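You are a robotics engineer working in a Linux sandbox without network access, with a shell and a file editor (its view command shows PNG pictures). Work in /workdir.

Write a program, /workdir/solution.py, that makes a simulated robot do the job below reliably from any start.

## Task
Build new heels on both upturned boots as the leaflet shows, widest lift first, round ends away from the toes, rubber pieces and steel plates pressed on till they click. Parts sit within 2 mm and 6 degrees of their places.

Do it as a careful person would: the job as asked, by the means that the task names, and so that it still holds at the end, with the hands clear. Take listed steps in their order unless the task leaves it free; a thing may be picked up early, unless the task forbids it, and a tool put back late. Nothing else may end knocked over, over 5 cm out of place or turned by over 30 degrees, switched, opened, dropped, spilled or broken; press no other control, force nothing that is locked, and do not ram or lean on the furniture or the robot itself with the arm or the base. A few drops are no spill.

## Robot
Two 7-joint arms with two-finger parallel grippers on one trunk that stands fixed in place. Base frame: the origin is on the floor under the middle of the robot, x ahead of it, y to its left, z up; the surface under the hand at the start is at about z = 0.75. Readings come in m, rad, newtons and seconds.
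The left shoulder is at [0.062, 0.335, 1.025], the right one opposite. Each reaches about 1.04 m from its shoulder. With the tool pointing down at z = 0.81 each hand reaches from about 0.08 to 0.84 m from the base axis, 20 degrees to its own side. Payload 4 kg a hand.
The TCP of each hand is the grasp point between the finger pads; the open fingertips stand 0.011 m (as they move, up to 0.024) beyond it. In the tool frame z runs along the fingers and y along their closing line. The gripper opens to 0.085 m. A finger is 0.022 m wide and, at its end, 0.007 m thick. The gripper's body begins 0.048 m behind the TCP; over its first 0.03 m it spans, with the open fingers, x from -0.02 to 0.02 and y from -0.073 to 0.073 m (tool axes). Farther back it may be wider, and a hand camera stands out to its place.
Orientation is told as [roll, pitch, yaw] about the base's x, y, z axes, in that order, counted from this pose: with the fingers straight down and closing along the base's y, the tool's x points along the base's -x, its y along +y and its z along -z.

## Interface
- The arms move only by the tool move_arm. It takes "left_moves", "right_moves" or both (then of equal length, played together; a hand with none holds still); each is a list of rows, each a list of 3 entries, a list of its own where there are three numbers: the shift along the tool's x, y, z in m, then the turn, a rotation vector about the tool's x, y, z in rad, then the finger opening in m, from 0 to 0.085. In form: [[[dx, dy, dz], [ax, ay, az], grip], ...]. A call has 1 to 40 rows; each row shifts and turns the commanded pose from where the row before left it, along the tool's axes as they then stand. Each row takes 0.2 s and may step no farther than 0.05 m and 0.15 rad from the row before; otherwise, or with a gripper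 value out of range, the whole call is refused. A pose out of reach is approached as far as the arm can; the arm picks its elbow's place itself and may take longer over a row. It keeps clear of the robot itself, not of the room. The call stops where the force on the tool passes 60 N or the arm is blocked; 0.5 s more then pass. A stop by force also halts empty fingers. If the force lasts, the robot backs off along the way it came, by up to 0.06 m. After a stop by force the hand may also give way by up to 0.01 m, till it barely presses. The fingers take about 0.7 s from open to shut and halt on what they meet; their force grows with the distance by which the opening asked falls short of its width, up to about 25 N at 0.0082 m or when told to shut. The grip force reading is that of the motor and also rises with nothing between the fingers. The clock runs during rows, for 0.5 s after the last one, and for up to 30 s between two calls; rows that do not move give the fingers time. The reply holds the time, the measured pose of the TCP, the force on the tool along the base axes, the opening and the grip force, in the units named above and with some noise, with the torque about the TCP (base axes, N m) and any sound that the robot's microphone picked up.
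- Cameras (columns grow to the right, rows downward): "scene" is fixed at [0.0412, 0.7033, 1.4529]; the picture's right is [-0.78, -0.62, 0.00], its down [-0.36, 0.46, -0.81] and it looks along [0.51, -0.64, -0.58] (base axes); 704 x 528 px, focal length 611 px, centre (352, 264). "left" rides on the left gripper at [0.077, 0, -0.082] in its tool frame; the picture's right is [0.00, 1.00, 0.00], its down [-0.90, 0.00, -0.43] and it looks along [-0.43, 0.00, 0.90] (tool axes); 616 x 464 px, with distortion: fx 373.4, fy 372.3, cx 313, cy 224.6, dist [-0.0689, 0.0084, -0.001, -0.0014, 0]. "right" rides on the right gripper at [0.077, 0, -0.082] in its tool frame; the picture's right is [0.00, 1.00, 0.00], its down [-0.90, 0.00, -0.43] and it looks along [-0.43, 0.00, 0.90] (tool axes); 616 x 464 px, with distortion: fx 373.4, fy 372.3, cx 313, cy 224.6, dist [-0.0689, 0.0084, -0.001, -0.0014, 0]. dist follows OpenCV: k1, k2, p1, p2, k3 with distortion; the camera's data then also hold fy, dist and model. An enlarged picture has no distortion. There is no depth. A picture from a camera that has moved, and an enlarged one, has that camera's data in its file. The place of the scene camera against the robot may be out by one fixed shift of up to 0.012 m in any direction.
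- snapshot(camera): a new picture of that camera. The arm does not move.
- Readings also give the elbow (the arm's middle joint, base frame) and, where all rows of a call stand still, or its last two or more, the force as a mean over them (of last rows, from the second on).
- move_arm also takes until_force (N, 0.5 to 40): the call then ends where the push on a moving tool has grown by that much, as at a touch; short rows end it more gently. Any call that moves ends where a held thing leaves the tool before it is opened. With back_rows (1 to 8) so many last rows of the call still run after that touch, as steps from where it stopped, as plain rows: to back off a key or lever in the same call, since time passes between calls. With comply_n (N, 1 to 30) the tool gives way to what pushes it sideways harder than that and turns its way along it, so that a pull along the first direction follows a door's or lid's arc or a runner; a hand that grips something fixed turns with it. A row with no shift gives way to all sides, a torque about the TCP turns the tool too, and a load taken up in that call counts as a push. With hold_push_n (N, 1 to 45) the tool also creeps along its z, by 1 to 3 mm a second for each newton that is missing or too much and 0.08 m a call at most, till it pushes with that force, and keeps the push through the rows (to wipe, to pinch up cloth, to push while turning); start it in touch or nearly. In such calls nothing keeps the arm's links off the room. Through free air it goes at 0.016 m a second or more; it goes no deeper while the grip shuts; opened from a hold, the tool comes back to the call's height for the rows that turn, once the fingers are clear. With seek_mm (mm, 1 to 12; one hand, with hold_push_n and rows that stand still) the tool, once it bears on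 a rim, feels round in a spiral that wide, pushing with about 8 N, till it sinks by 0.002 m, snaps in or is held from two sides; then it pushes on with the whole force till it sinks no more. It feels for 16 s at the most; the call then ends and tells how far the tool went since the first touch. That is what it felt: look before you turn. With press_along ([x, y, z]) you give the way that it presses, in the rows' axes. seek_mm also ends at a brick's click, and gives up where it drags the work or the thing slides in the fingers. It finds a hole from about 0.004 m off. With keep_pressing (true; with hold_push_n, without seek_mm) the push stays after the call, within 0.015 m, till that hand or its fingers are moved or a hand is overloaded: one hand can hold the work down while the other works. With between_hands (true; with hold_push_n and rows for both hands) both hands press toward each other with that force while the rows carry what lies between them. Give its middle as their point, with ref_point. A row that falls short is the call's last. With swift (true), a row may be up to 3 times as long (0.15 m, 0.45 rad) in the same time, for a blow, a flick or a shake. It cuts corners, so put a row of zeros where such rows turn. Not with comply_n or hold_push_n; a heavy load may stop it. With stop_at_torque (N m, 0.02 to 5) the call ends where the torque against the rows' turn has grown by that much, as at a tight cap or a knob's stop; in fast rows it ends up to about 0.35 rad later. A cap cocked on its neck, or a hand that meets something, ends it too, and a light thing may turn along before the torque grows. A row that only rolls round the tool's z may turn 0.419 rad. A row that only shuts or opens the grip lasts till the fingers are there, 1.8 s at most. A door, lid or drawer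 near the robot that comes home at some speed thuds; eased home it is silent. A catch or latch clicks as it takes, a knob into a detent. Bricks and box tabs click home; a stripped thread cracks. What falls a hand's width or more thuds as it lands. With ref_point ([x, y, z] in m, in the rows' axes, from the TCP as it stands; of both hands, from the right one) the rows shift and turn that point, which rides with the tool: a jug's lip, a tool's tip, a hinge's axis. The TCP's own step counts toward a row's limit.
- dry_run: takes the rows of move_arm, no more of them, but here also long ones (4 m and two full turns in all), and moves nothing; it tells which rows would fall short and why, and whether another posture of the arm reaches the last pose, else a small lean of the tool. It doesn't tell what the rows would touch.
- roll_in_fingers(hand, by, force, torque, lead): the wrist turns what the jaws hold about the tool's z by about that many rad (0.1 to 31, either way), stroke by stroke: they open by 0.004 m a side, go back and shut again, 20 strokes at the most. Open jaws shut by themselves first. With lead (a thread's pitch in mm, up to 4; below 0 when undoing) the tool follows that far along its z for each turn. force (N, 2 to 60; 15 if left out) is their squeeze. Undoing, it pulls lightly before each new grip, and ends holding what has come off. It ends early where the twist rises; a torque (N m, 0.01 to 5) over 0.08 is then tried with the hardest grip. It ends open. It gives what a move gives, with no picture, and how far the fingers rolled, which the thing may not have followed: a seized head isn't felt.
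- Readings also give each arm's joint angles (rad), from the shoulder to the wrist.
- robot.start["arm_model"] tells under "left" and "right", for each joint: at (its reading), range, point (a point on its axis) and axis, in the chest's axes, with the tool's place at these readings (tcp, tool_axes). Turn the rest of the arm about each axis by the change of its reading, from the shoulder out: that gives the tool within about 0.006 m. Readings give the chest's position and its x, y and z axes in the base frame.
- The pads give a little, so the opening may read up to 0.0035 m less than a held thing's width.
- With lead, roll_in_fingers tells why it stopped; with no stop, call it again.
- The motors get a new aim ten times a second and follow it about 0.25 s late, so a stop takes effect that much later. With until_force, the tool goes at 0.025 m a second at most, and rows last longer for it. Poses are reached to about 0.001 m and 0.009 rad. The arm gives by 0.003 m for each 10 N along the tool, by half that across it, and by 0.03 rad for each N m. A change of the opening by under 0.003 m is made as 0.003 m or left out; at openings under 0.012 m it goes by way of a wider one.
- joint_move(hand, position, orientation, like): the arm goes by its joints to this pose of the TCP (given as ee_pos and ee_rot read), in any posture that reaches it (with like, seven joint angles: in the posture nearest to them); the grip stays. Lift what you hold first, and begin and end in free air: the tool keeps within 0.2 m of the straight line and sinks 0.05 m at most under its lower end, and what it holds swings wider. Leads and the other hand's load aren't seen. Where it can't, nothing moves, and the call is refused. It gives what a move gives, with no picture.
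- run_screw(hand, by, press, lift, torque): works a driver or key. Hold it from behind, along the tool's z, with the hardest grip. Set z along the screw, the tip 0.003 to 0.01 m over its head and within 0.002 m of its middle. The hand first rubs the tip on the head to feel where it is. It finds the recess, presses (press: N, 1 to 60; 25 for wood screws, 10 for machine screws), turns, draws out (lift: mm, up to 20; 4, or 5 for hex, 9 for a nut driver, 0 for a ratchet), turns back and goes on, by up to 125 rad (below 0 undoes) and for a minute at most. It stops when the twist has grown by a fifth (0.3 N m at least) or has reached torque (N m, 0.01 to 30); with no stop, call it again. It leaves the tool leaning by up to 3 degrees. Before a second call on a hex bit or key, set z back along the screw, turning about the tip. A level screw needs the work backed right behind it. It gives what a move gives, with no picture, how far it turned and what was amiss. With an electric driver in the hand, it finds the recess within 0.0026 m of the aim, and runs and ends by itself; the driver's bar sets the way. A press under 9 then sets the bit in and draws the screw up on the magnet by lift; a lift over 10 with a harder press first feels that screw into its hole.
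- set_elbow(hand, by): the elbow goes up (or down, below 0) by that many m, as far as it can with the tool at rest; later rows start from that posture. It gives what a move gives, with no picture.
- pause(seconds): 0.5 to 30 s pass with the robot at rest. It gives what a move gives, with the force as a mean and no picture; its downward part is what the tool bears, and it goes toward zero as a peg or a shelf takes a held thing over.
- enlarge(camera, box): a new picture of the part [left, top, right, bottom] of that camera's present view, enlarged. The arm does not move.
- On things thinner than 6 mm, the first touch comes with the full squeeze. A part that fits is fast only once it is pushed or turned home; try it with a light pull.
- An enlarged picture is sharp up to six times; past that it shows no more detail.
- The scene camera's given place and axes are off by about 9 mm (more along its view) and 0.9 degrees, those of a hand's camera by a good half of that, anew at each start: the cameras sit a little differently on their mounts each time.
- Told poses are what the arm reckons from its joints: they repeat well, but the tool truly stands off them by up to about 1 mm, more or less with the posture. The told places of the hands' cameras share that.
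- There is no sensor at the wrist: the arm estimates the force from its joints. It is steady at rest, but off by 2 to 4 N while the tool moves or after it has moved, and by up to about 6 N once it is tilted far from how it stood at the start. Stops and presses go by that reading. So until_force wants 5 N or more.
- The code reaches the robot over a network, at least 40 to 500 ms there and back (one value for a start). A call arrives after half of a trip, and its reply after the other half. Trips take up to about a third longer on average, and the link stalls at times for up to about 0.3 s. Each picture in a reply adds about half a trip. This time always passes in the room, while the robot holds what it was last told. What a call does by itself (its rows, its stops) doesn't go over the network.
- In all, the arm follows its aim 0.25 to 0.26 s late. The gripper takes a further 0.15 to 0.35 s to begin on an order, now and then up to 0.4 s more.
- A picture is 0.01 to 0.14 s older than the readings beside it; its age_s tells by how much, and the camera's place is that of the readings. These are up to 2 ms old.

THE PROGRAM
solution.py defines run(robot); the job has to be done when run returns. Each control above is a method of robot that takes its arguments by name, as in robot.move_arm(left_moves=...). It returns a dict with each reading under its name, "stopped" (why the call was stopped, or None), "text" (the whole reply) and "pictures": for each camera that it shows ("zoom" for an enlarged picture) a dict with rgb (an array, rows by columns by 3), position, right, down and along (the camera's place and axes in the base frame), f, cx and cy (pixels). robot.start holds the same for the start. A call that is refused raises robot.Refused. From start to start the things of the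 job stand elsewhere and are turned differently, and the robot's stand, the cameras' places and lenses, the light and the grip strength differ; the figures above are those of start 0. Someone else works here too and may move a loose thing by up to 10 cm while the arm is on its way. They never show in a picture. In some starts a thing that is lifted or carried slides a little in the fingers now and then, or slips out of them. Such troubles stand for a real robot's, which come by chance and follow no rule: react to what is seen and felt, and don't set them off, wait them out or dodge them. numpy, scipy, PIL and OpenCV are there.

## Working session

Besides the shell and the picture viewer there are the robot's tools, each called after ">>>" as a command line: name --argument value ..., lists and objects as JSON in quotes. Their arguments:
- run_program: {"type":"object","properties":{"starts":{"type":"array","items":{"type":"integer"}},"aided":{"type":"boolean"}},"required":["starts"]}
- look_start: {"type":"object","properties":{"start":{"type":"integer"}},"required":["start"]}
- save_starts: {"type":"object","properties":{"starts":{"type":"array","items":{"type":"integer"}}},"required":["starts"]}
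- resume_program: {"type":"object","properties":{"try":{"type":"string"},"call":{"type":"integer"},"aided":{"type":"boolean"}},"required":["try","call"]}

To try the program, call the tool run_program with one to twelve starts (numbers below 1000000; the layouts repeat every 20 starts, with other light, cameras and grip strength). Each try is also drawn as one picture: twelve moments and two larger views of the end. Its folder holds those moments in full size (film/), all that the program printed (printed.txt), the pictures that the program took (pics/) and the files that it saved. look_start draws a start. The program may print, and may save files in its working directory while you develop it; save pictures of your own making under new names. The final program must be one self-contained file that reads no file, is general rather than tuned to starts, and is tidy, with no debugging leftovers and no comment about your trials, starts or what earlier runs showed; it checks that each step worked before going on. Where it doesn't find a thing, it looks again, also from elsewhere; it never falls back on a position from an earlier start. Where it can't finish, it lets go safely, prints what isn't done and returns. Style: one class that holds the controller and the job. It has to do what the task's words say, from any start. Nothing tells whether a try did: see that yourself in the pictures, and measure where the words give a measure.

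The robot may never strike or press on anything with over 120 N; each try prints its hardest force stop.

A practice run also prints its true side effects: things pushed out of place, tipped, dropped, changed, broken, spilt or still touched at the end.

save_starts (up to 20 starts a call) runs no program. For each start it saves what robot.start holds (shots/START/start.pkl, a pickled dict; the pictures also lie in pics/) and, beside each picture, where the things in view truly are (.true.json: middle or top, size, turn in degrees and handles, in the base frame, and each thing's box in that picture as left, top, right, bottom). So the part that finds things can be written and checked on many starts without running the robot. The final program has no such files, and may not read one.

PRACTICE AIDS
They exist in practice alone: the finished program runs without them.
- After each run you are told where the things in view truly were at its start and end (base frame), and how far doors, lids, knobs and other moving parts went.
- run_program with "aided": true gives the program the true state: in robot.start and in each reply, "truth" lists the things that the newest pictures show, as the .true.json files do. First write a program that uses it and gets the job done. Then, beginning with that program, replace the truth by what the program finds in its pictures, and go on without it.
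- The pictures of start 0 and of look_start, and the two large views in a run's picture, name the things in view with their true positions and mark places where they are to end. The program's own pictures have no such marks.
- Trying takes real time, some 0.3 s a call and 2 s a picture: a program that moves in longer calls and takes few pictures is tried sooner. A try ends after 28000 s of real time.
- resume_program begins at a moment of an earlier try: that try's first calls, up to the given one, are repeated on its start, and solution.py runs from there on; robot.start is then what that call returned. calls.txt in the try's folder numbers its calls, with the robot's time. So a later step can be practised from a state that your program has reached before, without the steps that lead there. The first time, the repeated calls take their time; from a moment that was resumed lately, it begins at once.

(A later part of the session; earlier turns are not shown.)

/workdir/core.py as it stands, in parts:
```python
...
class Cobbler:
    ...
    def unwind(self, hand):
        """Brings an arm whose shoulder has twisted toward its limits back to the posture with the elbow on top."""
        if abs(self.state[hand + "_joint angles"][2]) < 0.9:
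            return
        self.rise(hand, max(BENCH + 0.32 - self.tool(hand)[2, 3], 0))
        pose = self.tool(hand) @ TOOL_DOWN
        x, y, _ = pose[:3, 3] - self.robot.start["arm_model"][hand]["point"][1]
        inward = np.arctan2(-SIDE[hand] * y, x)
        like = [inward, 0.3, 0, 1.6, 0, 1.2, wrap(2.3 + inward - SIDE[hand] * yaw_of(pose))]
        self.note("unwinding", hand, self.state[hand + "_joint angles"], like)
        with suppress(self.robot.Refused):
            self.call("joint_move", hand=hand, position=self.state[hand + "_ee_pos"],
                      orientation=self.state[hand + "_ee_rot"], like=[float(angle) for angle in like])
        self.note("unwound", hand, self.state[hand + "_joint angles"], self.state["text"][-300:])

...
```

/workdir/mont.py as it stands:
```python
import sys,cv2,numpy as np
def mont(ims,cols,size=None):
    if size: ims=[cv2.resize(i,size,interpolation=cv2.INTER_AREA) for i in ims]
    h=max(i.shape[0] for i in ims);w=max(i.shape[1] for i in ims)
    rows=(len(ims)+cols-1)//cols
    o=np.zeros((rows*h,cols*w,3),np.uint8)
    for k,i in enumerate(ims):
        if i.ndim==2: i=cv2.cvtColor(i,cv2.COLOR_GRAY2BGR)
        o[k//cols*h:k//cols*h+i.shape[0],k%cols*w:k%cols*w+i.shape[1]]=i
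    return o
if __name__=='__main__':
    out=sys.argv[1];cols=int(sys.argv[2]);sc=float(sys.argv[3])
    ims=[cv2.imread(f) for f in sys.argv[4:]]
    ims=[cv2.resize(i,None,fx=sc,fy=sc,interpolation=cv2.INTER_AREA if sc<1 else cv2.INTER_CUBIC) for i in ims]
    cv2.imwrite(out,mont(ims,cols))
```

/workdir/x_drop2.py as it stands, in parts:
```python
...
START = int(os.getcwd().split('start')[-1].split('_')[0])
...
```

```bash
cd /workdir && grep -v checkpoint runs/017_start5001/notes.txt | awk '/===== left wide/,/===== end left wide/' | cut -c1-200; grep -v checkpoint runs/017_start5001/notes.txt | awk '/===== left rubber/,/===== end left steel/' | cut -c1-200
```

```text
#37 ===== left wide lift
#37 grasp 0.0020 0 <457.4 200.5 783.8 | 0.0 0.0 -173.4>
#40 measured left wide lift q1.00 s1.00 c0.95 <446.3 201.0 775.0 | -0.0 -0.0 6.7>
#40 located <-119.7 123.2 -154.4 | 0.0 0.0 6.6>
#40 grasp 0.0020 0 <457.0 202.2 783.8 | 0.0 0.0 -173.3>
#44 before grip wide lift q1.00 s1.00 c0.82 <446.6 201.3 775.6 | -0.0 -0.0 6.8> <-0.5 0.1 0.0 | 0.0 0.0 0.1>
#45 gripped 0.0592 0.0590 <11.5 -0.6 -9.4 | -0.1 -0.0 179.7>
#48 held left wide lift q0.95 s1.00 c0.82 <445.0 201.5 804.9 | 1.6 0.2 7.6> <11.2 -1.0 -8.1 | 1.6 0.3 -179.5> 0.0059
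#48 tread 0.0023851395
#50 DROPPED at row 3 6 <-82.8 48.0 75.5 | 179.3 -0.3 4.6>
#51 TROUBLE dropped
#57    TRUTH left wide lift ([-117.0, 69.0, 3.0], -82, 0)
#57 search left <453.4 148.0 768.7 | 0.0 0.0 -55.6> wide lift q0.99 s0.93 c0.97 <446.9 147.0 765.4 | -1.5 -1.0 8.8> wide lift q0.99 s0.93 c0.97 <446.9 147.0 765.6 | -1.6 -1.0 8.8> wide lift q0.80 s0.7
#57 grasp 0.0020 -2 <449.0 147.2 777.4 | 0.0 0.0 -81.2>
#60 measured left wide lift q0.97 s1.00 c0.99 <445.9 147.6 765.0 | 0.0 -0.0 9.0>
#63 joint left wide lift q0.93 s1.00 c0.99 <445.7 147.6 765.3 | -0.0 -0.0 8.4> wide lift q0.91 s1.00 c0.99 <445.8 147.3 765.1 | -0.0 -0.0 8.5>
#63 located <-120.2 69.8 -163.7 | -0.0 -0.0 8.4>
#63 grasp 0.0020 -1 <447.7 147.8 777.8 | 0.0 0.0 -81.6>
#68 before grip wide lift q1.00 s1.00 c0.69 <446.0 147.8 765.6 | -0.0 -0.1 9.1> <0.3 -0.0 -0.0 | 0.0 0.0 0.6>
#69 gripped 0.0636 0.0640 <0.2 -1.5 -12.9 | -0.3 -0.2 90.6>
#72    TRUTH left wide lift ([-119.0, 69.0, 32.0], -82, 0)
#72 held left wide lift q0.97 s1.00 c0.63 <444.0 147.2 794.7 | 0.2 -0.5 9.2> <0.1 -3.3 -12.8 | -0.1 -0.5 90.8> -0.0003
#72 tread 0.0003786087
#72 TROUBLE the left wide lift lies badly in the fingers
#76    TRUTH left wide lift ([-117.0, 120.0, 30.0], -84, 1)
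#76 held left wide lift q0.95 s1.00 c0.66 <446.1 198.9 792.7 | -0.3 0.4 6.6> <0.8 -3.4 -14.9 | -0.2 0.1 90.8> -0.0027
#80 put back <0.0 -0.5 1.1 | -0.0 -0.0 0.0>
#84 grasp 0.0020 0 <457.4 200.5 783.8 | 0.0 0.0 -173.4>
#87    TRUTH left wide lift ([-116.0, 120.0, 13.0], -84, 0)
#87 measured left wide lift q1.00 s1.00 c0.94 <448.1 199.2 775.3 | -0.0 -0.1 6.5>
#87 located <-118.2 121.3 -154.4 | 0.0 0.0 6.4>
#87 grasp 0.0020 0 <458.6 200.3 783.8 | 0.0 0.0 -173.5>
#91 before grip wide lift q1.00 s1.00 c0.88 <448.3 199.3 775.7 | -0.0 0.0 6.6> <-0.4 -0.0 0.0 | 0.0 0.0 0.1>
#92 gripped 0.0592 0.0590 <11.2 -0.1 -9.3 | 0.1 -0.1 179.8>
#95    TRUTH left wide lift ([-117.0, 121.0, 43.0], -83, 2)
#95 held left wide lift q0.95 s1.00 c0.78 <447.3 200.3 805.3 | 1.5 -0.1 7.9> <11.0 -0.8 -8.1 | 1.5 -0.2 -178.9> 0.0059
#95 tread -0.00063943863
#99    TRUTH left wide lift ([-48.0, -2.0, 221.0], -91, 0)
#99 held left wide lift q0.90 s1.00 c0.74 <516.1 77.5 983.5 | 0.2 0.4 -0.2> <11.1 -0.8 -8.1 | 1.7 -0.0 -179.0> 0.0059
#99 below left heel seat q0.99 s1.00 c0.93 <567.3 79.4 923.3 | 0.0 -0.0 0.8> <1.3 1.5 0.3 | 0.0 -0.0 0.7>
#103    TRUTH left wide lift ([2.0, -1.0, 197.0], -90, 1)
#103 held left wide lift q0.93 s1.00 c0.84 <566.9 80.1 958.9 | -0.2 -0.3 0.8> <11.2 -0.8 -8.2 | 1.6 -0.1 -179.0> 0.0058
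#105 aimed <0.2 -0.1 29.6 | 0.2 0.1 -0.1>
#106 lowered <0.2 -0.5 23.3 | 0.2 0.2 -0.1> [-1.30 -0.30 1.70] False
#107 sought <-0.3 -0.5 5.1 | 1.8 0.7 -0.6> stopped in row 3 (left hand): it sank and bears again, or is held from two sides; the commanded pose is now the measured one False
#109 grasp 0.0020 0 <578.3 79.5 943.0 | 0.0 0.0 -179.2>
#112    TRUTH left wide lift ([1.0, -2.0, 167.0], -91, 0)
#112 measured left wide lift q0.83 s1.00 c0.99 <566.7 78.5 929.1 | -0.0 0.0 0.3>
#115 joint left wide lift q0.78 s1.00 c0.98 <567.4 79.2 930.2 | -0.0 -0.1 0.6> wide lift q0.77 s1.00 c0.98 <567.4 79.2 930.2 | -0.0 -0.1 0.6>
#115 leaning left wide lift q0.79 s1.00 c0.98 <567.3 79.3 930.2 | -1.7 -0.5 0.9> wide lift q0.79 s1.00 c0.99 <567.3 79.3 930.2 | -1.7 -0.5 0.9> wide lift q0.79 s1.00 c0.98 <567.3 79.3 930.2 | -1.7 -0.
#115 located <0.1 -0.2 1.0 | -0.0 -0.1 -0.2>
#120 pressed <0.5 -0.3 0.6 | 0.0 0.0 0.2> [-0.70 0.10 0.40] 0.0204 False
#121 ===== end left wide lift 1
#526 ===== left rubber piece
#526 grasp 0.0020 0 <556.9 296.5 788.5 | 0.0 0.0 -179.3>
#529 measured left rubber piece q1.00 s1.00 c0.99 <546.8 296.7 777.4 | -0.0 -0.1 0.7>
#529 located <-17.7 217.5 -172.5 | 0.0 0.0 -0.1>
#529 grasp 0.0020 0 <557.5 296.8 788.5 | 0.0 0.0 -179.3>
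#533 before grip rubber piece q1.00 s1.00 c0.98 <546.8 296.9 777.7 | 0.0 0.0 0.8> <-0.5 0.2 0.0 | 0.0 0.0 0.1>
#534 gripped 0.0481 0.0520 <11.2 -0.3 -12.2 | -0.0 -0.2 -179.9>
#537 held left rubber piece q0.88 s1.00 c1.00 <546.3 297.5 807.4 | 0.1 -0.4 1.7> <11.0 -1.0 -11.3 | 0.1 -0.4 -179.0> 0.0019
#537 tread 0.12591243
#539 DROPPED at row 0 3 <-105.0 72.9 3.4 | 180.0 0.0 -0.0>
#540 TROUBLE dropped
#546    TRUTH left rubber piece ([-112.0, 69.0, 4.0], -94, 0)
#546 search left <459.6 148.7 768.7 | 0.0 0.0 -92.3> rubber piece q0.96 s1.00 c0.99 <451.8 148.1 767.6 | 3.2 -1.3 -3.5> rubber piece q0.96 s1.00 c0.98 <451.9 148.1 768.3 | 3.9 -1.2 -3.5>
#546 grasp 0.0020 -2 <455.8 148.3 777.9 | 0.0 0.0 -93.5>
#549 measured left rubber piece q0.82 s1.00 c0.99 <450.5 148.8 766.7 | 0.0 -0.0 -3.4>
#552 joint left rubber piece q0.80 s1.00 c0.99 <450.1 149.8 768.5 | 0.2 -0.0 -3.5> rubber piece q0.80 s1.00 c0.99 <450.1 149.8 768.5 | 0.2 -0.0 -3.5>
#552 leaning left rubber piece q0.81 s1.00 c0.99 <449.9 149.6 768.2 | 1.1 -0.8 -3.3> rubber piece q0.81 s1.00 c0.99 <450.0 149.6 768.2 | 1.2 -0.8 -3.3>
#552 located <-116.2 72.0 -180.8 | 0.2 -0.0 -4.3>
#552 grasp 0.0020 -1 <453.8 149.6 779.4 | 0.0 0.0 -93.5>
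#557 before grip rubber piece q1.00 s1.00 c0.91 <450.4 149.3 767.8 | 0.2 -0.2 -3.4> <0.3 0.1 0.0 | 0.0 0.0 0.2>
#558 gripped 0.0561 0.0605 <-0.3 -4.0 -11.9 | 0.5 0.4 90.2>
#561    TRUTH left rubber piece ([-114.0, 69.0, 33.0], -94, 0)
#561 held left rubber piece q0.57 s1.00 c0.87 <449.9 148.1 794.7 | -1.3 -0.6 -2.5> <1.6 -3.7 -14.7 | -1.0 -0.2 91.0> -0.0029
#561 tread 0.21256518
#564    TRUTH left rubber piece ([-17.0, 217.0, 35.0], -91, 1)
#564 held left rubber piece q0.65 s1.00 c0.84 <545.9 294.0 793.4 | -2.7 -1.0 1.9> <4.1 -4.3 -18.1 | -3.8 -1.2 92.5> -0.0054
#567 put back <-0.5 -0.0 -4.4 | -0.3 -0.3 0.1>
#569 grasp 0.0020 0 <556.9 296.5 788.5 | 0.0 0.0 -179.3>
#572    TRUTH left rubber piece ([-17.0, 219.0, 14.0], -92, 0)
#572 measured left rubber piece q0.99 s1.00 c0.97 <546.2 300.1 777.2 | -0.0 -0.1 -0.9>
#572 located <-18.2 221.0 -172.5 | 0.0 0.0 -1.7>
#572 grasp 0.0020 0 <557.0 300.0 788.5 | 0.0 0.0 179.1>
#576 before grip rubber piece q1.00 s1.00 c0.99 <546.6 300.2 777.9 | -0.0 0.0 -0.9> <-0.5 -0.0 0.0 | 0.0 0.0 0.0>
#577 gripped 0.0481 0.0520 <11.3 0.4 -11.9 | -0.1 0.0 -179.9>
#580    TRUTH left rubber piece ([-18.0, 221.0, 44.0], -91, 0)
#580 held left rubber piece q0.90 s1.00 c1.00 <545.2 301.6 807.3 | -0.2 0.4 -0.2> <11.2 -1.0 -11.1 | -0.3 0.4 -179.2> 0.0019
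#580 tread 0.12535572
#584    TRUTH left rubber piece ([-47.0, -1.0, 222.0], -90, 0)
#584 held left rubber piece q0.89 s1.00 c0.99 <517.1 79.4 985.6 | -0.1 0.3 0.8> <11.2 -1.0 -11.1 | -0.2 0.6 -179.2> 0.0020
#584 below left narrow lift q0.90 s1.00 c0.95 <568.5 79.7 941.6 | 0.0 0.0 0.2> <1.3 0.3 18.3 | 0.0 0.0 -0.6>
#588    TRUTH left rubber piece ([3.0, -2.0, 197.0], -90, 0)
#588 held left rubber piece q0.88 s1.00 c0.97 <566.9 79.4 961.1 | -0.2 -0.2 1.0> <11.1 -1.0 -10.2 | -0.6 0.3 -179.1> 0.0022
#594 aimed <-0.1 0.3 10.8 | -0.1 -0.1 0.2>
#595 lowered <0.0 0.0 1.9 | -0.1 -0.1 0.2> [0.50 -0.20 0.10] False
#597 grasp 0.0020 0 <578.3 79.5 962.0 | 0.0 0.0 -179.2>
#600    TRUTH left rubber piece ([3.0, -1.0, 188.0], -90, 0)
#600 measured left rubber piece q0.90 s1.00 c0.96 <567.5 79.3 950.8 | 0.0 0.0 0.8>
#603 joint left rubber piece q0.92 s1.00 c0.96 <568.2 79.7 952.0 | 0.0 -0.1 0.2> rubber piece q0.92 s1.00 c0.96 <568.2 79.7 952.0 | 0.0 -0.1 0.2>
#603 located <0.9 0.3 2.7 | 0.0 -0.1 -0.6>
#608 pressed <0.3 1.5 -0.2 | -0.0 0.4 0.4> [-8.10 2.30 28.60] 0.0208 True
#609 ===== end left rubber piece 4
#610 ===== left steel plate
#610 grasp 0.0020 0 <647.2 249.2 791.7 | 0.0 0.0 -89.5>
#613 measured left steel plate q0.92 s1.00 c0.95 <660.4 249.8 774.6 | 0.0 -0.0 0.9>
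#613 located <95.6 168.2 -180.5 | 0.0 0.0 0.1>
#613 grasp 0.0020 0 <645.6 248.7 791.7 | 0.0 0.0 -89.1>
#617 before grip steel plate q1.00 s1.00 c0.83 <660.5 249.0 773.5 | -0.0 -0.0 1.1> <0.1 -0.5 0.0 | 0.0 0.0 0.2>
#618 gripped 0.0185 0.0186 <1.0 14.0 -19.4 | 0.1 -0.0 90.2>
#621 held left steel plate q0.83 s1.00 c0.72 <659.0 249.9 805.1 | -1.1 -0.2 2.1> <1.1 13.7 -19.4 | 0.1 -0.0 91.2> 0.0006
#621 pins [1.19 0.47]
#622 DROPPED at row 6 8 <-104.8 71.2 -102.7 | -179.9 -0.1 90.1>
#623 TROUBLE dropped
#629    TRUTH left steel plate ([-110.0, 105.0, 10.0], -73, 23)
#629 search left <461.5 174.9 768.7 | 0.0 0.0 -122.2> steel plate q0.94 s1.00 c0.98 <470.3 188.7 767.6 | -2.8 0.2 17.7> steel plate q0.94 s1.00 c0.98 <470.3 188.7 766.4 | -2.4 0.2 17.7> steel plate q0
#629 grasp 0.0020 -9 <454.8 188.2 790.1 | 0.0 34.4 107.7>
#632 measured left steel plate q0.74 s1.00 c0.98 <470.9 189.2 768.5 | 0.0 0.0 17.5>
#635 joint left steel plate q0.77 s1.00 c0.98 <471.2 188.5 766.0 | 0.0 0.0 17.7> steel plate q0.76 s1.00 c0.98 <471.2 188.5 765.9 | 0.0 0.0 17.6>
#635 leaning left steel plate q1.00 s1.00 c0.97 <471.9 186.8 775.1 | 22.8 -5.3 15.4> steel plate q0.83 s1.00 c0.97 <471.4 188.4 767.0 | 7.0 3.7 18.6>
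#635 located <-93.8 108.8 -178.2 | 22.8 -5.3 14.6>
#635 grasp 0.0020 0 <457.5 184.3 793.6 | 0.0 0.0 -74.6>
#640 before grip steel plate q0.96 s1.00 c0.79 <470.4 185.5 773.0 | 22.7 -5.5 15.9> <-2.0 0.9 0.0 | -0.0 0.0 0.6>
#641 gripped 0.0189 0.0189 <0.1 12.8 -18.6 | 22.9 -5.4 90.7>
#644    TRUTH left steel plate ([-109.0, 105.0, 39.0], -73, 24)
#644 held left steel plate q0.90 s1.00 c0.81 <469.7 188.2 806.0 | 22.7 -6.0 15.9> <-0.5 13.2 -18.4 | 22.9 -5.4 90.9> 0.0049
#644 pins [0.68 0.44]
#645 unwinding left [1.22 0.56 1.48 1.49 -0.56 1.59 -1.60] [0.36 0.30 0.00 1.60 0.00 1.20 -2.32]
#646 unwound left [1.15 0.45 1.24 1.57 -0.42 1.44 -1.74] .323, 0.332, 0.318, 1.487, -0.101, 1.34, 0.019]
right_elbow: [0.1928, -0.2912, 1.4219]
chest position: [-0.0, -0.0, 1.0249]
chest axes: [[1.0, 0.0, 0.0], [0.0, 1.0, -0.0001], [0.0, 0.0001, 1.0]]
heard: thud
stopped (left hand): the held thing left the tool; the commanded pose is now the measured one
#649    TRUTH left steel plate ([-147.0, 70.0, 4.0], 110, 32)
#652 put back <0.7 0.0 3.9 | -0.0 0.0 -0.1>
#654 grasp 0.0020 0 <647.2 249.2 791.7 | 0.0 0.0 -89.5>
#657 measured left
#658 unwinding left [0.45 0.83 1.01 0.73 -0.70 1.82 -1.41] [0.15 0.30 0.00 1.60 0.00 1.20 -2.28]
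#659 unwound left [0.20 0.73 0.18 0.71 -0.13 1.71 -1.66]  1.8, -0.5]
right_torque: [-0.18, 0.18, 0.14]
right_width: 0.0399
right_grasp_force: 0.0
right_joint angles: [0.323, 0.332, 0.318, 1.487, -0.099, 1.34, 0.019]
right_elbow: [0.1941, -0.291, 1.4221]
chest position: [-0.0, -0.0001, 1.0249]
chest axes: [[1.0, 0.0, 0.0], [0.0, 1.0, 0.0], [0.0, 0.0, 1.0]]
#662 joint left
#662 leaning left
#665 search left
#668 search left
#671 search left steel plate q0.68 s1.00 c0.68 <477.2 269.6 947.2 | -3.1 -10.9 2.1> steel plate q0.70 s0.70 c0.97 <476.4 283.0 944.8 | -0.9 -1.4 0.5>
#674 search left
#677 search left <418.2 147.9 768.7 | 0.0 0.0 -159.8> steel plate q1.00 s1.00 c0.92 <405.3 142.2 758.9 | 2.1 31.0 -157.4>
#677 grasp 0.0020 -2 <411.4 144.6 780.0 | 0.0 0.0 21.5>
#680 measured left
#683 joint left steel plate q0.78 s1.00 c0.92 <404.9 142.7 763.7 | 0.0 -0.0 -159.0>
#683 leaning left steel plate q0.94 s1.00 c0.92 <406.1 143.1 759.3 | -4.6 35.9 -160.9> steel plate q0.81 s1.00 c0.92 <405.1 143.0 761.8 | 1.3 18.3 -159.0>
#683 located <-160.2 66.0 -194.0 | -4.6 35.9 -161.7>
#683 grasp 0.0020 -2 <412.2 145.6 780.0 | 0.0 0.0 21.8>
#688 before grip steel plate q0.92 s1.00 c0.94 <408.1 143.8 757.0 | -3.5 36.0 -159.0> <-0.1 0.3 0.0 | 0.0 0.0 1.5>
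#689 gripped 0.0460 0.0466 <-6.8 -0.9 -21.4 | -3.7 35.9 179.2>
#692    TRUTH left steel plate ([-148.0, 69.0, 34.0], 110, 32)
#692 held left steel plate q0.97 s1.00 c0.96 <407.4 142.8 786.5 | -3.7 31.3 -159.2> <-7.1 -1.2 -21.7 | -4.0 35.9 178.6> 0.0077
#692 pins [4.35 2.20]
#695    TRUTH left steel plate ([81.0, 169.0, 28.0], -90, 6)
#695 held left steel plate q0.93 s1.00 c0.64 <662.3 249.5 786.2 | -0.8 23.1 0.1> <-3.2 -1.0 -26.1 | -7.3 58.8 175.0> 0.0071
#695 TROUBLE row 1 steps farther than a row can; nothing moved
#699    TRUTH left steel plate ([82.0, 169.0, 29.0], -88, 28)
#699 held left steel plate q0.97 s1.00 c0.96 <661.7 249.2 793.1 | 0.2 -3.7 1.0> <-3.1 -1.0 -25.8 | -6.3 58.9 176.2> 0.0071
#704 put back <2.1 -0.3 -2.0 | -0.2 -0.5 0.2>
#708 grasp 0.0020 0 <647.2 249.2 791.7 | 0.0 0.0 -89.5>
#711    TRUTH left steel plate ([81.0, 168.0, 9.0], -90, 0)
#711 measured left steel plate q0.98 s1.00 c0.96 <661.5 249.8 774.1 | 0.0 -0.0 1.1>
#711 located <96.7 168.4 -180.5 | 0.0 0.0 0.3>
#711 grasp 0.0020 0 <646.6 248.8 791.7 | 0.0 0.0 -88.9>
#715 before grip steel plate q1.00 s1.00 c0.74 <661.5 249.4 773.5 | -0.0 -0.0 1.4> <0.0 -0.3 0.0 | 0.0 0.0 0.3>
#716 gripped 0.0189 0.0187 <-0.2 15.0 -19.7 | -0.0 -0.1 90.4>
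#719    TRUTH left steel plate ([79.0, 168.0, 40.0], -88, 0)
#719 held left steel plate q0.83 s1.00 c0.70 <659.9 251.3 805.8 | 1.1 -0.3 2.6> <-0.4 13.6 -19.7 | -0.0 -0.1 91.6> 0.0003
#719 pins [1.01 0.52]
#723    TRUTH left steel plate ([-48.0, -17.0, 225.0], -90, 0)
#723 held left steel plate q0.97 s1.00 c0.89 <532.7 65.0 990.6 | 0.9 -0.4 0.9> <-0.4 13.6 -19.7 | -0.0 -0.1 91.4> 0.0003
#723 below left rubber piece q0.83 s1.00 c0.99 <566.3 79.3 949.9 | 0.1 -0.1 0.2> <-0.9 -0.1 26.6 | 0.1 -0.1 -0.6>
#727    TRUTH left steel plate ([-14.0, -0.0, 201.0], -91, 0)
#727 held left steel plate q1.00 s1.00 c0.88 <565.7 82.4 967.0 | 1.4 -0.4 0.3> <-0.3 13.6 -19.7 | -0.0 -0.1 91.4> 0.0003
#729 felt -0.0003 [-1.00 -2.30 1.20]
#733    TRUTH left steel plate ([-14.0, -1.0, 199.0], -91, 0)
#733 held left steel plate q1.00 s1.00 c0.91 <566.1 81.3 965.4 | 1.3 -0.5 0.4> <-0.6 13.6 -19.3 | -0.0 -0.1 91.4> 0.0007
#734 aimed <-0.1 -0.1 9.5 | -0.0 -0.1 0.2>
#735 lowered <-0.4 -0.4 1.5 | -0.0 -0.1 0.2> [0.50 -1.40 0.80] False
#737 grasp 0.0020 -2 <560.7 79.3 971.1 | 0.0 0.0 -179.8>
#738 unwinding left [0.86 0.69 0.93 0.97 -0.54 1.69 -1.69] [0.48 0.30 0.00 1.60 0.00 1.20 -1.92]
#739 unwound left [0.62 0.61 0.33 0.95 -0.18 1.61 -1.91]  2.1, 0.2]
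right_torque: [-0.31, -0.13, 0.11]
right_width: 0.0399
right_grasp_force: 0.0
right_joint angles: [0.321, 0.332, 0.316, 1.487, -0.099, 1.34, 0.019]
right_elbow: [0.1939, -0.2918, 1.422]
chest position: [-0.0, -0.0001, 1.0249]
chest axes: [[1.0, 0.0, 0.0], [0.0, 1.0, 0.0], [0.0, 0.0, 1.0]]
#742    TRUTH left steel plate ([-14.0, -1.0, 191.0], -91, 0)
#742 measured left steel plate q1.00 s1.00 c0.90 <567.1 79.2 953.2 | 0.0 0.0 0.2>
#745 joint left steel plate q0.94 s1.00 c0.90 <568.4 80.1 955.7 | 0.0 0.0 0.2> steel plate q0.94 s1.00 c0.90 <568.4 80.1 955.7 | 0.0 0.0 0.2>
#745 located <2.1 0.8 2.4 | 0.0 0.0 -0.0>
#750 pressed <-0.1 0.5 -0.1 | -0.3 -0.1 0.1> [-0.90 -0.70 2.40] 0.0000 True
#751 ===== end left steel plate 5
```

```bash
cd /workdir && sed -i 's/, self.state\["text"\]\[-300:\])/, self.state["stopped"])/' core.py; cat > nt.sh <<'EOF'
#!/bin/bash
# nt.sh RUN START 'from' 'to'
grep -E '^#' /workdir/runs/$1_start$2/notes.txt | grep -v checkpoint | awk "/===== $3/,/===== end ${4:-$3}/" | cut -c1-${W:-190}
EOF
chmod +x nt.sh; ./nt.sh 017 5002 'right rubber' | head -60
```

```text
#428 ===== right rubber piece
#428 grasp 0.0020 0 <456.4 -166.0 788.2 | 0.0 0.0 -179.7>
#431 measured right rubber piece q1.00 s1.00 c0.97 <445.4 -165.5 778.0 | -0.0 -0.0 0.3>
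#431 located <-21.3 -217.9 -172.4 | 0.0 0.0 0.1>
#431 grasp 0.0020 0 <456.2 -165.4 788.2 | 0.0 0.0 -179.7>
#435 before grip rubber piece q1.00 s1.00 c0.99 <445.4 -165.4 778.7 | -0.0 0.0 0.2> <-0.7 0.0 0.0 | 0.0 0.0 -0.0>
#436 gripped 0.0471 0.0520 <11.1 -0.2 -10.4 | 0.1 -0.0 -180.0>
#439 held right rubber piece q0.87 s1.00 c0.99 <445.4 -165.5 808.8 | -0.2 -0.3 0.4> <10.3 -0.3 -9.1 | -0.1 -0.2 -179.8> 0.0030
#439 tread 0.1834352
#441 DROPPED at row 2 5 <-105.9 -72.3 74.2 | 179.8 0.2 0.3>
#442 TROUBLE dropped
#448    TRUTH right rubber piece ([-110.0, 72.0, 26.0], 10, 90)
#448 search right <492.5 6.9 769.6 | 0.0 0.0 -93.4> <442.3 119.0 769.6 | 0.0 0.0 170.6> <357.6 -22.5 769.6 | 0.0 0.0 -93.3>
#451 search right <490.5 5.4 769.6 | 0.0 0.0 -91.4> <349.7 -24.8 769.6 | 0.0 0.0 -90.6>
#451 drag [490.46 5.39 769.62] [0.38 -0.92 0.00] 0.0007 <490.5 -8.3 789.6 | -0.0 -34.4 90.0>
#453 touched <-0.7 -1.0 -0.3 | -0.0 -0.1 -0.1> [-2.00 0.30 1.50]
#454 dragged <36.9 -17.8 -19.0 | -0.3 -0.7 -0.2> [-2.90 6.30 5.00] None
#455 TROUBLE the right rubber piece had to be drawn into the open
#460    TRUTH right rubber piece ([-110.0, 72.0, 26.0], 5, 90)
#460 search right <543.8 3.1 769.6 | 0.0 0.0 -91.0> <349.0 -21.4 769.6 | 0.0 0.0 -93.9>
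#463 search right <485.7 4.9 769.6 | 0.0 0.0 -91.5> <349.9 -24.5 769.6 | 0.0 0.0 -90.1>
#466 search right <491.5 5.0 769.6 | 0.0 0.0 -91.6> <350.4 -24.6 769.6 | 0.0 0.0 -91.5>
#466 drag [491.46 4.96 769.62] [0.38 -0.92 0.00] 0.0007 <491.5 -8.7 789.6 | -0.0 -34.4 90.0>
#468 touched <-0.3 -0.0 -0.0 | -0.1 -0.1 0.1> [-1.70 -0.60 0.60]
#469 dragged <37.4 -18.1 -19.4 | -0.1 -0.6 -0.2> [-4.10 4.30 7.90] None
#470 TROUBLE the right rubber piece had to be drawn into the open
#475 search right <542.7 3.1 769.6 | 0.0 0.0 -91.0> <349.4 -21.3 769.6 | 0.0 0.0 -94.0>
#478 search right <486.4 4.9 769.6 | 0.0 0.0 -91.3> <349.5 -24.5 769.6 | 0.0 0.0 -90.4>
#481 search right <491.0 5.4 769.6 | 0.0 0.0 -91.5> <350.2 -24.4 769.6 | 0.0 0.0 -91.2>
#481 drag [491.03 5.44 769.62] [0.38 -0.92 0.00] 0.0007 <491.0 -8.2 789.6 | -0.0 -34.4 90.0>
#483 touched <-0.3 0.7 -0.1 | -0.2 0.2 -0.0> [-0.90 0.50 -1.00]
#484 dragged <36.9 -16.8 -19.0 | -0.4 -0.4 -0.2> [-4.70 6.00 6.50] None
#485 TROUBLE the right rubber piece had to be drawn into the open
#490 search right <544.6 2.9 769.6 | 0.0 0.0 -90.9> <349.4 -22.0 769.6 | 0.0 0.0 -93.8>
#493 search right <484.2 5.6 769.6 | 0.0 0.0 -91.1> <349.4 -24.5 769.6 | 0.0 0.0 -90.3>
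#496 search right <491.6 5.5 769.6 | 0.0 0.0 -91.5> <351.1 -24.4 769.6 | 0.0 0.0 -90.8>
#496 drag [491.55 5.45 769.62] [0.38 -0.92 0.00] 0.0007 <491.6 -8.2 789.6 | -0.0 -34.4 90.0>
#498 touched <-0.9 0.5 -0.4 | -0.1 -0.2 -0.0> [-2.30 -0.90 -0.60]
#499 dragged <37.3 -17.7 -19.3 | -0.2 -0.6 0.1> [-2.60 5.00 5.00] None
#500 TROUBLE the right rubber piece had to be drawn into the open
#505 search right <546.0 3.1 769.6 | 0.0 0.0 -91.1> <349.8 -21.8 769.6 | 0.0 0.0 -93.8>
#508 search right <485.1 4.9 769.6 | 0.0 0.0 -91.4> <349.6 -24.9 769.6 | 0.0 0.0 -90.4>
#511 search right <492.6 5.5 769.6 | 0.0 0.0 -90.9> <350.9 -24.5 769.6 | 0.0 0.0 -91.3>
#511 drag [492.56 5.45 769.62] [0.38 -0.92 0.00] 0.0007 <492.6 -8.2 789.6 | -0.0 -34.4 90.0>
#513 touched <-0.7 0.1 -0.2 | -0.1 0.4 -0.2> [-1.40 -0.70 0.30]
#514 dragged <37.5 -18.0 -19.3 | -0.2 -0.6 -0.2> [-5.20 5.70 6.40] None
#515 TROUBLE the right rubber piece had to be drawn into the open
#520 search right <539.3 3.1 769.6 | 0.0 0.0 -90.9> <348.7 -21.2 769.6 | 0.0 0.0 -93.9>
#523 search right <487.7 4.9 769.6 | 0.0 0.0 -91.2> <348.0 -24.6 769.6 | 0.0 0.0 -90.6>
#526 search right <491.2 5.4 769.6 | 0.0 0.0 -91.4> <351.2 -24.3 769.6 | 0.0 0.0 -91.1>
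#526 drag [491.23 5.43 769.62] [0.38 -0.92 0.00] 0.0007 <491.2 -8.3 789.6 | -0.0 -34.4 90.0>
#528 touched <-0.5 0.5 -0.1 | 0.0 -0.2 0.2> [-2.80 0.70 1.30]
#529 dragged <37.8 -17.9 -19.6 | -0.2 -0.7 0.1> [-3.90 3.60 5.00] None
#530 TROUBLE the right rubber piece had to be drawn into the open
#535 search right <543.7 3.1 769.6 | 0.0 0.0 -91.0> <349.7 -21.8 769.6 | 0.0 0.0 -94.0>
#538 search right <485.9 4.9 769.6 | 0.0 0.0 -91.4> <349.7 -24.5 769.6 | 0.0 0.0 -90.1>
#541 search right <491.0 5.0 769.6 | 0.0 0.0 -91.4> <351.1 -24.6 769.6 | 0.0 0.0 -91.1>
#541 drag [491.00 4.99 769.62] [0.38 -0.92 0.00] 0.0007 <491.0 -8.7 789.6 | -0.0 -34.4 90.0>
#543 touched <-0.8 0.3 -0.0 | 0.0 -0.0 0.1> [-1.90 -0.10 -0.60]
#544 dragged <36.9 -17.9 -18.7 | -0.3 -0.6 -0.1> [-3.90 5.40 7.40] None
```

```bash
cd /workdir && python3 lg.py 17.5002 448,451,460,463 1.0 && cp v/a.jpg v/b.jpg && python3 lg.py 17.5001 142,163 1.0
```

```text
(no output)
```

View /workdir/v/b.jpg

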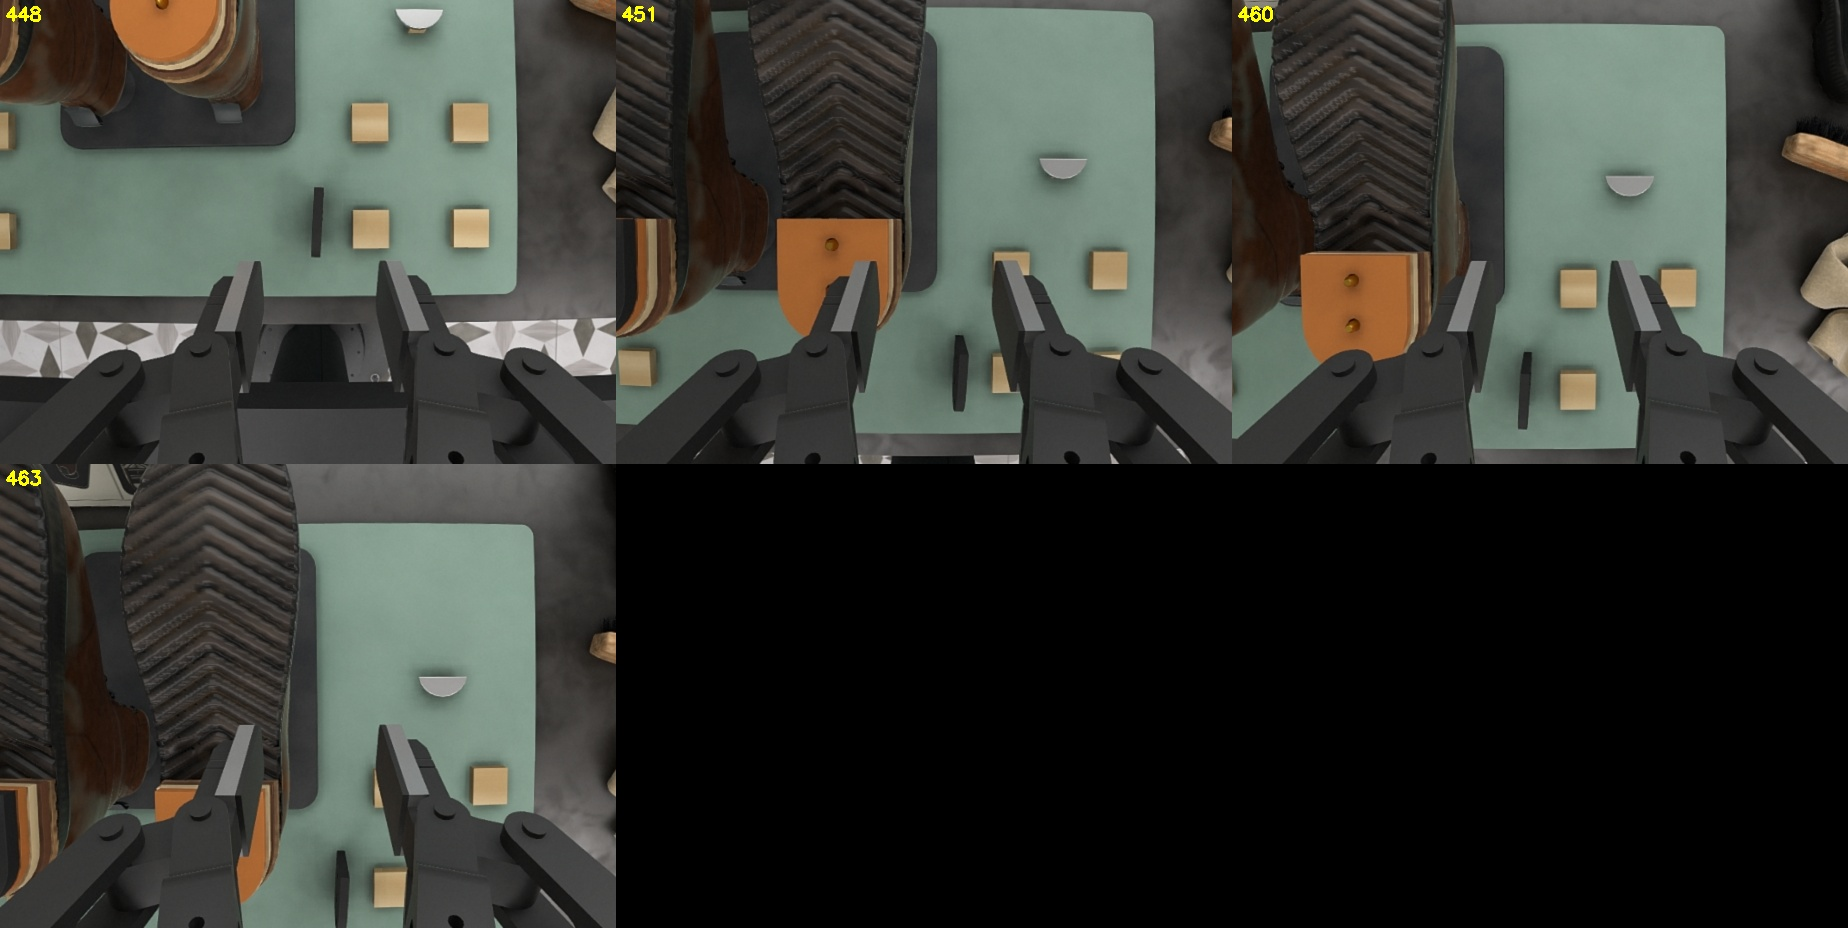

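View /workdir/v/a.jpg

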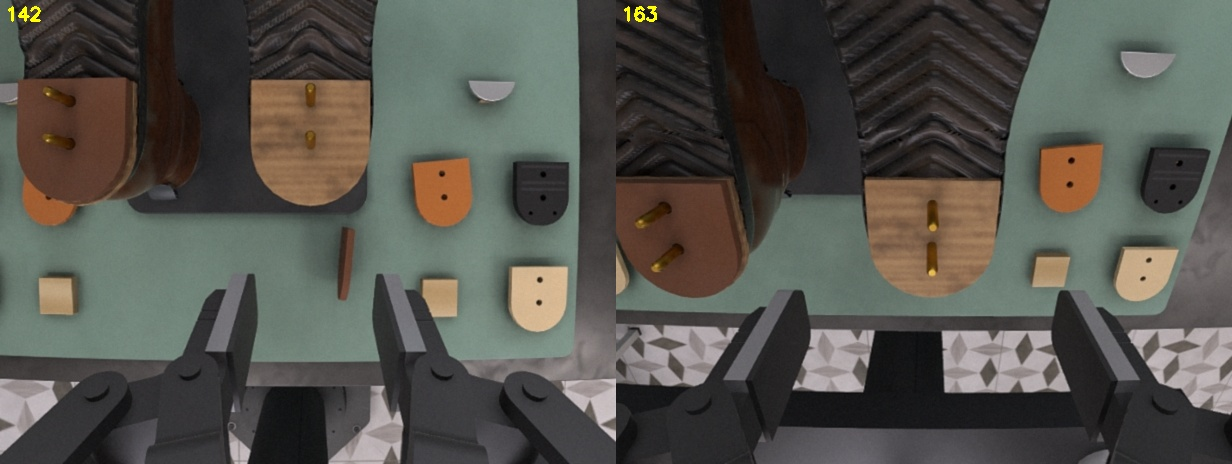

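```bash
cd /workdir && ./nt.sh 017 5003 'left steel' | head -120
```

```text
#506 ===== left steel plate
#506 grasp 0.0020 0 <646.8 198.6 792.0 | 0.0 0.0 -89.4>
#509 measured left steel plate q0.94 s1.00 c0.99 <660.3 199.5 775.9 | 0.0 0.0 0.9>
#509 located <94.7 168.4 -180.6 | 0.0 0.0 0.3>
#509 grasp 0.0020 0 <645.3 198.1 792.0 | 0.0 0.0 -89.1>
#513 before grip steel plate q0.96 s1.00 c0.86 <660.2 198.6 774.1 | 0.0 -0.0 1.0> <-0.0 -0.1 0.0 | 0.0 0.0 0.1>
#514 gripped 0.0185 0.0186 <-0.1 13.9 -18.7 | -0.0 0.1 89.8>
#517 held left steel plate q0.90 s1.00 c0.86 <659.2 200.0 806.7 | -0.6 -0.4 2.2> <0.9 13.3 -18.7 | 0.0 0.1 91.0> 0.0007
#517 pins [1.06 0.85]
#518 DROPPED at row 6 8 <-105.7 72.4 -102.8 | 179.8 0.1 90.6>
#519 TROUBLE dropped
#525    TRUTH left steel plate ([-108.0, 93.0, 8.0], -88, 41)
#525 search left <460.4 117.9 769.6 | 0.0 0.0 -168.0> steel plate q1.00 s1.00 c0.95 <470.6 120.0 760.8 | -15.2 34.7 -6.3>
#525 grasp 0.0020 -9 <456.9 124.8 786.8 | 0.0 34.4 83.7>
#528 measured left
#531 joint left
#531 leaning left steel plate q0.79 s1.00 c0.91 <472.9 117.4 750.4 | -31.9 24.0 -14.3> steel plate q0.79 s1.00 c0.91 <472.4 120.1 770.8 | 9.2 -29.1 -3.5> steel plate q0.78 s1.00 c0.91 <472.5
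#531 located <-93.7 89.7 -203.8 | -31.9 24.0 -15.0>
#531 grasp 0.0020 -9 <459.1 123.3 785.1 | 0.0 34.4 75.7>
#536 before grip steel plate q0.77 s1.00 c0.99 <473.5 115.7 761.0 | -33.2 22.0 -17.6> <1.1 -0.3 0.0 | 0.0 0.0 -3.6>
#537 gripped 0.0041 0.0187 <19.5 -15.8 -31.3 | 3.7 19.9 -79.4>
#537 TROUBLE the fingers did not close well on the left steel plate
#539 grasp 0.0020 -6 <459.1 123.3 785.1 | 0.0 34.4 75.7>
#542    TRUTH left steel plate ([-102.0, 89.0, 7.0], -109, 39)
#542 measured left steel plate q0.74 s1.00 c0.90 <479.3 111.0 743.1 | 0.0 0.0 -20.4>
#545 joint left
#545 leaning left
#548 search left <465.9 117.9 769.6 | 0.0 0.0 162.8> steel plate q1.00 s1.00 c0.80 <475.3 112.7 758.4 | -16.5 31.4 -27.4> steel plate q0.66 s1.00 c0.89 <264.7 97.0 767.6 | 1.1 0.6 -84.9>
#548 grasp 0.0020 -2 <469.1 114.8 780.4 | 0.0 0.0 -18.6>
#551 measured left
#554 joint left
#554 leaning left steel plate q0.83 s1.00 c0.95 <475.3 110.9 776.6 | 19.1 -20.6 -26.7>
#554 located <-91.4 83.2 -177.6 | 19.1 -20.6 -27.4>
#554 grasp 0.0020 -2 <472.2 113.8 785.3 | 0.0 0.0 -19.7>
#559 before grip steel plate q0.91 s1.00 c0.98 <473.9 111.4 778.4 | 19.0 -20.7 -26.4> <-0.1 -0.0 0.0 | 0.0 0.0 0.3>
#560 gripped 0.0444 0.0455 <3.8 -1.3 -9.2 | 19.2 -20.8 -6.5>
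#563    TRUTH left steel plate ([-103.0, 89.0, 37.0], -109, 39)
#563 held left steel plate q0.97 s1.00 c0.97 <474.4 110.2 806.2 | 22.8 -29.6 -31.5> <2.4 -2.4 -7.2 | 22.9 -29.7 -11.6> 0.0188
#563 pins [1.28 1.24]
#564 TROUBLE the left hand did not reach its aim
#566 TROUBLE the left hand did not reach its aim
#568 TROUBLE the left hand did not reach its aim
#570 TROUBLE the left hand did not reach its aim
#572 TROUBLE the left hand did not reach its aim
#574 TROUBLE the left hand did not reach its aim
#576 TROUBLE the left hand did not reach its aim
#578 TROUBLE the left hand did not reach its aim
#580 TROUBLE the left hand did not reach its aim
#582 TROUBLE the left hand did not reach its aim
#584 TROUBLE the left hand did not reach its aim
#586 TROUBLE the left hand was stopped on its way: stopped in row 3 (left hand): the held thing left the tool; the commanded pose is now the measured one
#592    TRUTH left steel plate ([50.0, 163.0, 4.0], 112, 180)
#592 search left <620.0 193.3 769.6 | 0.0 0.0 -156.9> steel plate q1.00 s1.00 c0.98 <631.7 197.6 767.4 | -0.8 0.4 23.0> steel plate q1.00 s1.00 c0.98 <631.7 197.6 766.6 | -0.6 0.3 23.0> stee
#592 grasp 0.0020 -2 <626.5 195.3 784.3 | 0.0 0.0 -157.0>
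#595 measured left steel plate q0.98 s1.00 c0.97 <632.5 199.1 763.6 | 0.0 -0.0 22.5>
#598 joint left steel plate q0.95 s1.00 c0.97 <631.9 199.1 762.4 | -0.0 0.0 22.6> steel plate q0.95 s1.00 c0.97 <631.9 199.1 762.4 | -0.0 0.0 22.6>
#598 located <66.3 169.4 -191.8 | -0.0 0.0 21.9>
#598 grasp 0.0020 -2 <626.7 196.9 780.3 | 0.0 0.0 -157.4>
#603 before grip steel plate q1.00 s1.00 c0.96 <632.0 198.9 763.5 | -0.0 -0.0 23.0> <-1.0 -0.2 0.0 | 0.0 0.0 0.4>
#604 gripped 0.0463 0.0465 <-4.5 0.2 -18.6 | -0.1 0.1 -180.0>
#607    TRUTH left steel plate ([50.0, 164.0, 34.0], 113, 180)
#607 held left steel plate q0.93 s1.00 c0.97 <630.1 199.5 791.6 | -0.2 0.3 23.2> <-3.8 -1.4 -18.6 | -0.1 0.1 -179.8> -0.0017
#607 pins [25.83 22.84]
#610    TRUTH left steel plate ([80.0, 168.0, 36.0], 90, 180)
#610 held left steel plate q0.97 s1.00 c0.91 <661.5 198.6 793.4 | 0.1 0.8 1.6> <-4.0 -1.3 -18.6 | -0.1 0.1 -179.0> -0.0017
#617 put back <-0.3 0.4 -1.2 | -0.0 0.0 -0.0>
#619 grasp 0.0020 0 <646.8 198.6 792.0 | 0.0 0.0 -89.4>
#622    TRUTH left steel plate ([79.0, 169.0, 14.0], 89, 180)
#622 measured left steel plate q0.94 s1.00 c0.98 <660.7 200.2 775.7 | 0.0 0.0 0.0>
#622 located <95.1 169.2 -180.6 | 0.0 0.0 -0.6>
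#622 grasp 0.0020 0 <645.8 199.1 792.0 | 0.0 0.0 -90.0>
#626 before grip steel plate q1.00 s1.00 c0.89 <660.9 199.5 774.1 | 0.0 -0.0 0.2> <0.1 -0.0 0.0 | 0.0 0.0 0.2>
#627 gripped 0.0187 0.0187 <-0.3 14.8 -19.2 | -0.1 -0.1 90.1>
#630    TRUTH left steel plate ([78.0, 169.0, 44.0], 91, 179)
#630 held left steel plate q0.90 s1.00 c0.81 <659.2 201.3 805.4 | 0.1 -0.4 1.8> <-0.4 13.3 -19.2 | -0.1 -0.1 91.7> 0.0002
#630 pins [7.47 16.39]
#633    TRUTH left steel plate ([78.0, 168.0, 35.0], 0, 180)
#633 held left steel plate q0.93 s1.00 c0.93 <644.6 184.0 791.0 | -1.3 0.0 -89.2> <0.1 13.5 -19.2 | -0.1 -0.1 92.0> 0.0002
#636 put back <0.7 0.2 0.3 | -0.1 0.3 -0.3>
#638 grasp 0.0020 0 <646.8 198.6 793.5 | 0.0 0.0 -179.4>
#641    TRUTH left steel plate ([79.0, 168.0, 14.0], -1, 180)
#641 measured left steel plate q1.00 s1.00 c0.91 <646.2 183.2 771.8 | -0.0 -0.0 -90.7>
#644 joint left
#644 leaning left steel plate q0.74 s1.00 c0.90 <647.5 183.6 773.6 | 0.8 6.2 -90.6> steel plate q0.73 s1.00 c0.90 <647.6 183.6 773.8 | 1.2 5.7 -90.5> steel plate q0.71 s1.00 c0.90 <647.5 183
#644 located <81.7 153.8 -180.5 | 0.8 6.2 -91.3>
#647 gripped 0.0461 0.0465 <0.3 0.6 -18.5 | 1.3 68.9 -179.4>
#649 unwinding left [-0.63 1.05 -1.06 1.01 -0.24 1.35 1.58] [0.21 0.30 0.00 1.60 0.00 1.20 0.96]
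#650 unwound left [-0.55 0.95 -0.73 1.02 -0.52 1.42 1.73] : [-0.6, 0.7, 0.0]
#652 tipping <441.0 80.9 769.4 | -179.7 67.0 89.2> None
#657    TRUTH left steel plate ([-126.0, 41.0, 4.0], -2, 32)
#657 search left <443.0 74.1 769.6 | 0.0 0.0 -92.0> steel plate q1.00 s1.00 c0.97 <442.4 84.9 773.8 | 0.1 -27.8 88.8> steel plate q0.66 s1.00 c0.97 <442.2 85.7 765.5 | -0.7 -0.2 88.9>
#657 grasp 0.0020 -2 <442.3 81.6 788.8 | 0.0 0.0 -91.1>
#660 measured left
#663 joint left
#663 leaning left steel plate q0.78 s1.00 c0.98 <442.1 89.5 768.2 | 13.3 12.1 84.9>
#663 located <-124.8 62.1 -186.0 | 13.3 12.1 84.2>
#663 grasp 0.0020 0 <439.9 74.3 789.4 | 0.0 0.0 -5.1>
#669 before grip []
#669 TROUBLE the left steel plate is no longer between the fingers
#671 grasp 0.0020 -1 <440.7 83.4 781.6 | 0.0 0.0 -97.9>
#675 measured left
#678 joint left steel plate q0.83 s1.00 c0.99 <440.1 86.9 763.5 | 0.0 0.0 88.7>
#678 leaning left steel plate q0.79 s1.00 c0.98 <440.4 86.7 761.9 | 3.3 14.1 88.4> steel plate q0.75 s1.00 c0.98 <440.5 86.8 762.2 | 3.4 11.5 88.3>
#678 located <-126.8 59.5 -190.7 | 0.0 0.0 88.1>
#678 grasp 0.0020 -1 <440.0 81.3 780.7 | 0.0 0.0 -91.3>
#683 before grip []
#683 TROUBLE the left steel plate is no longer between the fingers
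#685 grasp 0.0020 0 <440.0 81.3 780.7 | 0.0 0.0 -91.3>
#688 measured left steel plate q0.68 s1.00 c0.97 <441.2 90.0 769.9 | 0.0 0.0 88.7>
#691 joint left steel plate q0.84 s1.00 c0.97 <440.1 87.1 764.1 | 0.0 0.0 88.8> steel plate q0.84 s1.00 c0.97 <440.1 87.1 764.1 | 0.0 0.0 88.8>
#691 leaning left steel plate q0.82 s1.00 c0.97 <440.2 87.1 763.6 | 0.0 5.7 88.7> steel plate q0.78 s1.00 c0.97 <440.3 87.0 762.8 | 3.0 13.6 88.4>
#691 located <-126.8 59.8 -190.1 | 0.0 0.0 88.1>
#691 grasp 0.0020 0 <440.0 81.5 781.3 | 0.0 0.0 -91.2>
#696 before grip []
#696 TROUBLE the left steel plate is no longer between the fingers
#698 grasp 0.0020 0 <440.0 81.5 781.3 | 0.0 0.0 88.8>
#701 measured left steel plate q0.66 s1.00 c0.80 <443.1 85.6 761.9 | -0.0 -0.0 88.6>
#704 joint left
#704 leaning left steel plate q0.89 s1.00 c0.82 <444.0 84.3 760.2 | -0.3 30.1 88.4> steel plate q0.88 s1.00 c0.82 <444.0 84.3 760.1 | 0.1 30.7 88.8> steel plate q0.88 s1.00 c0.82 <444.0 84.3
#704 located <-122.9 57.0 -194.0 | -0.3 30.1 87.7>
```

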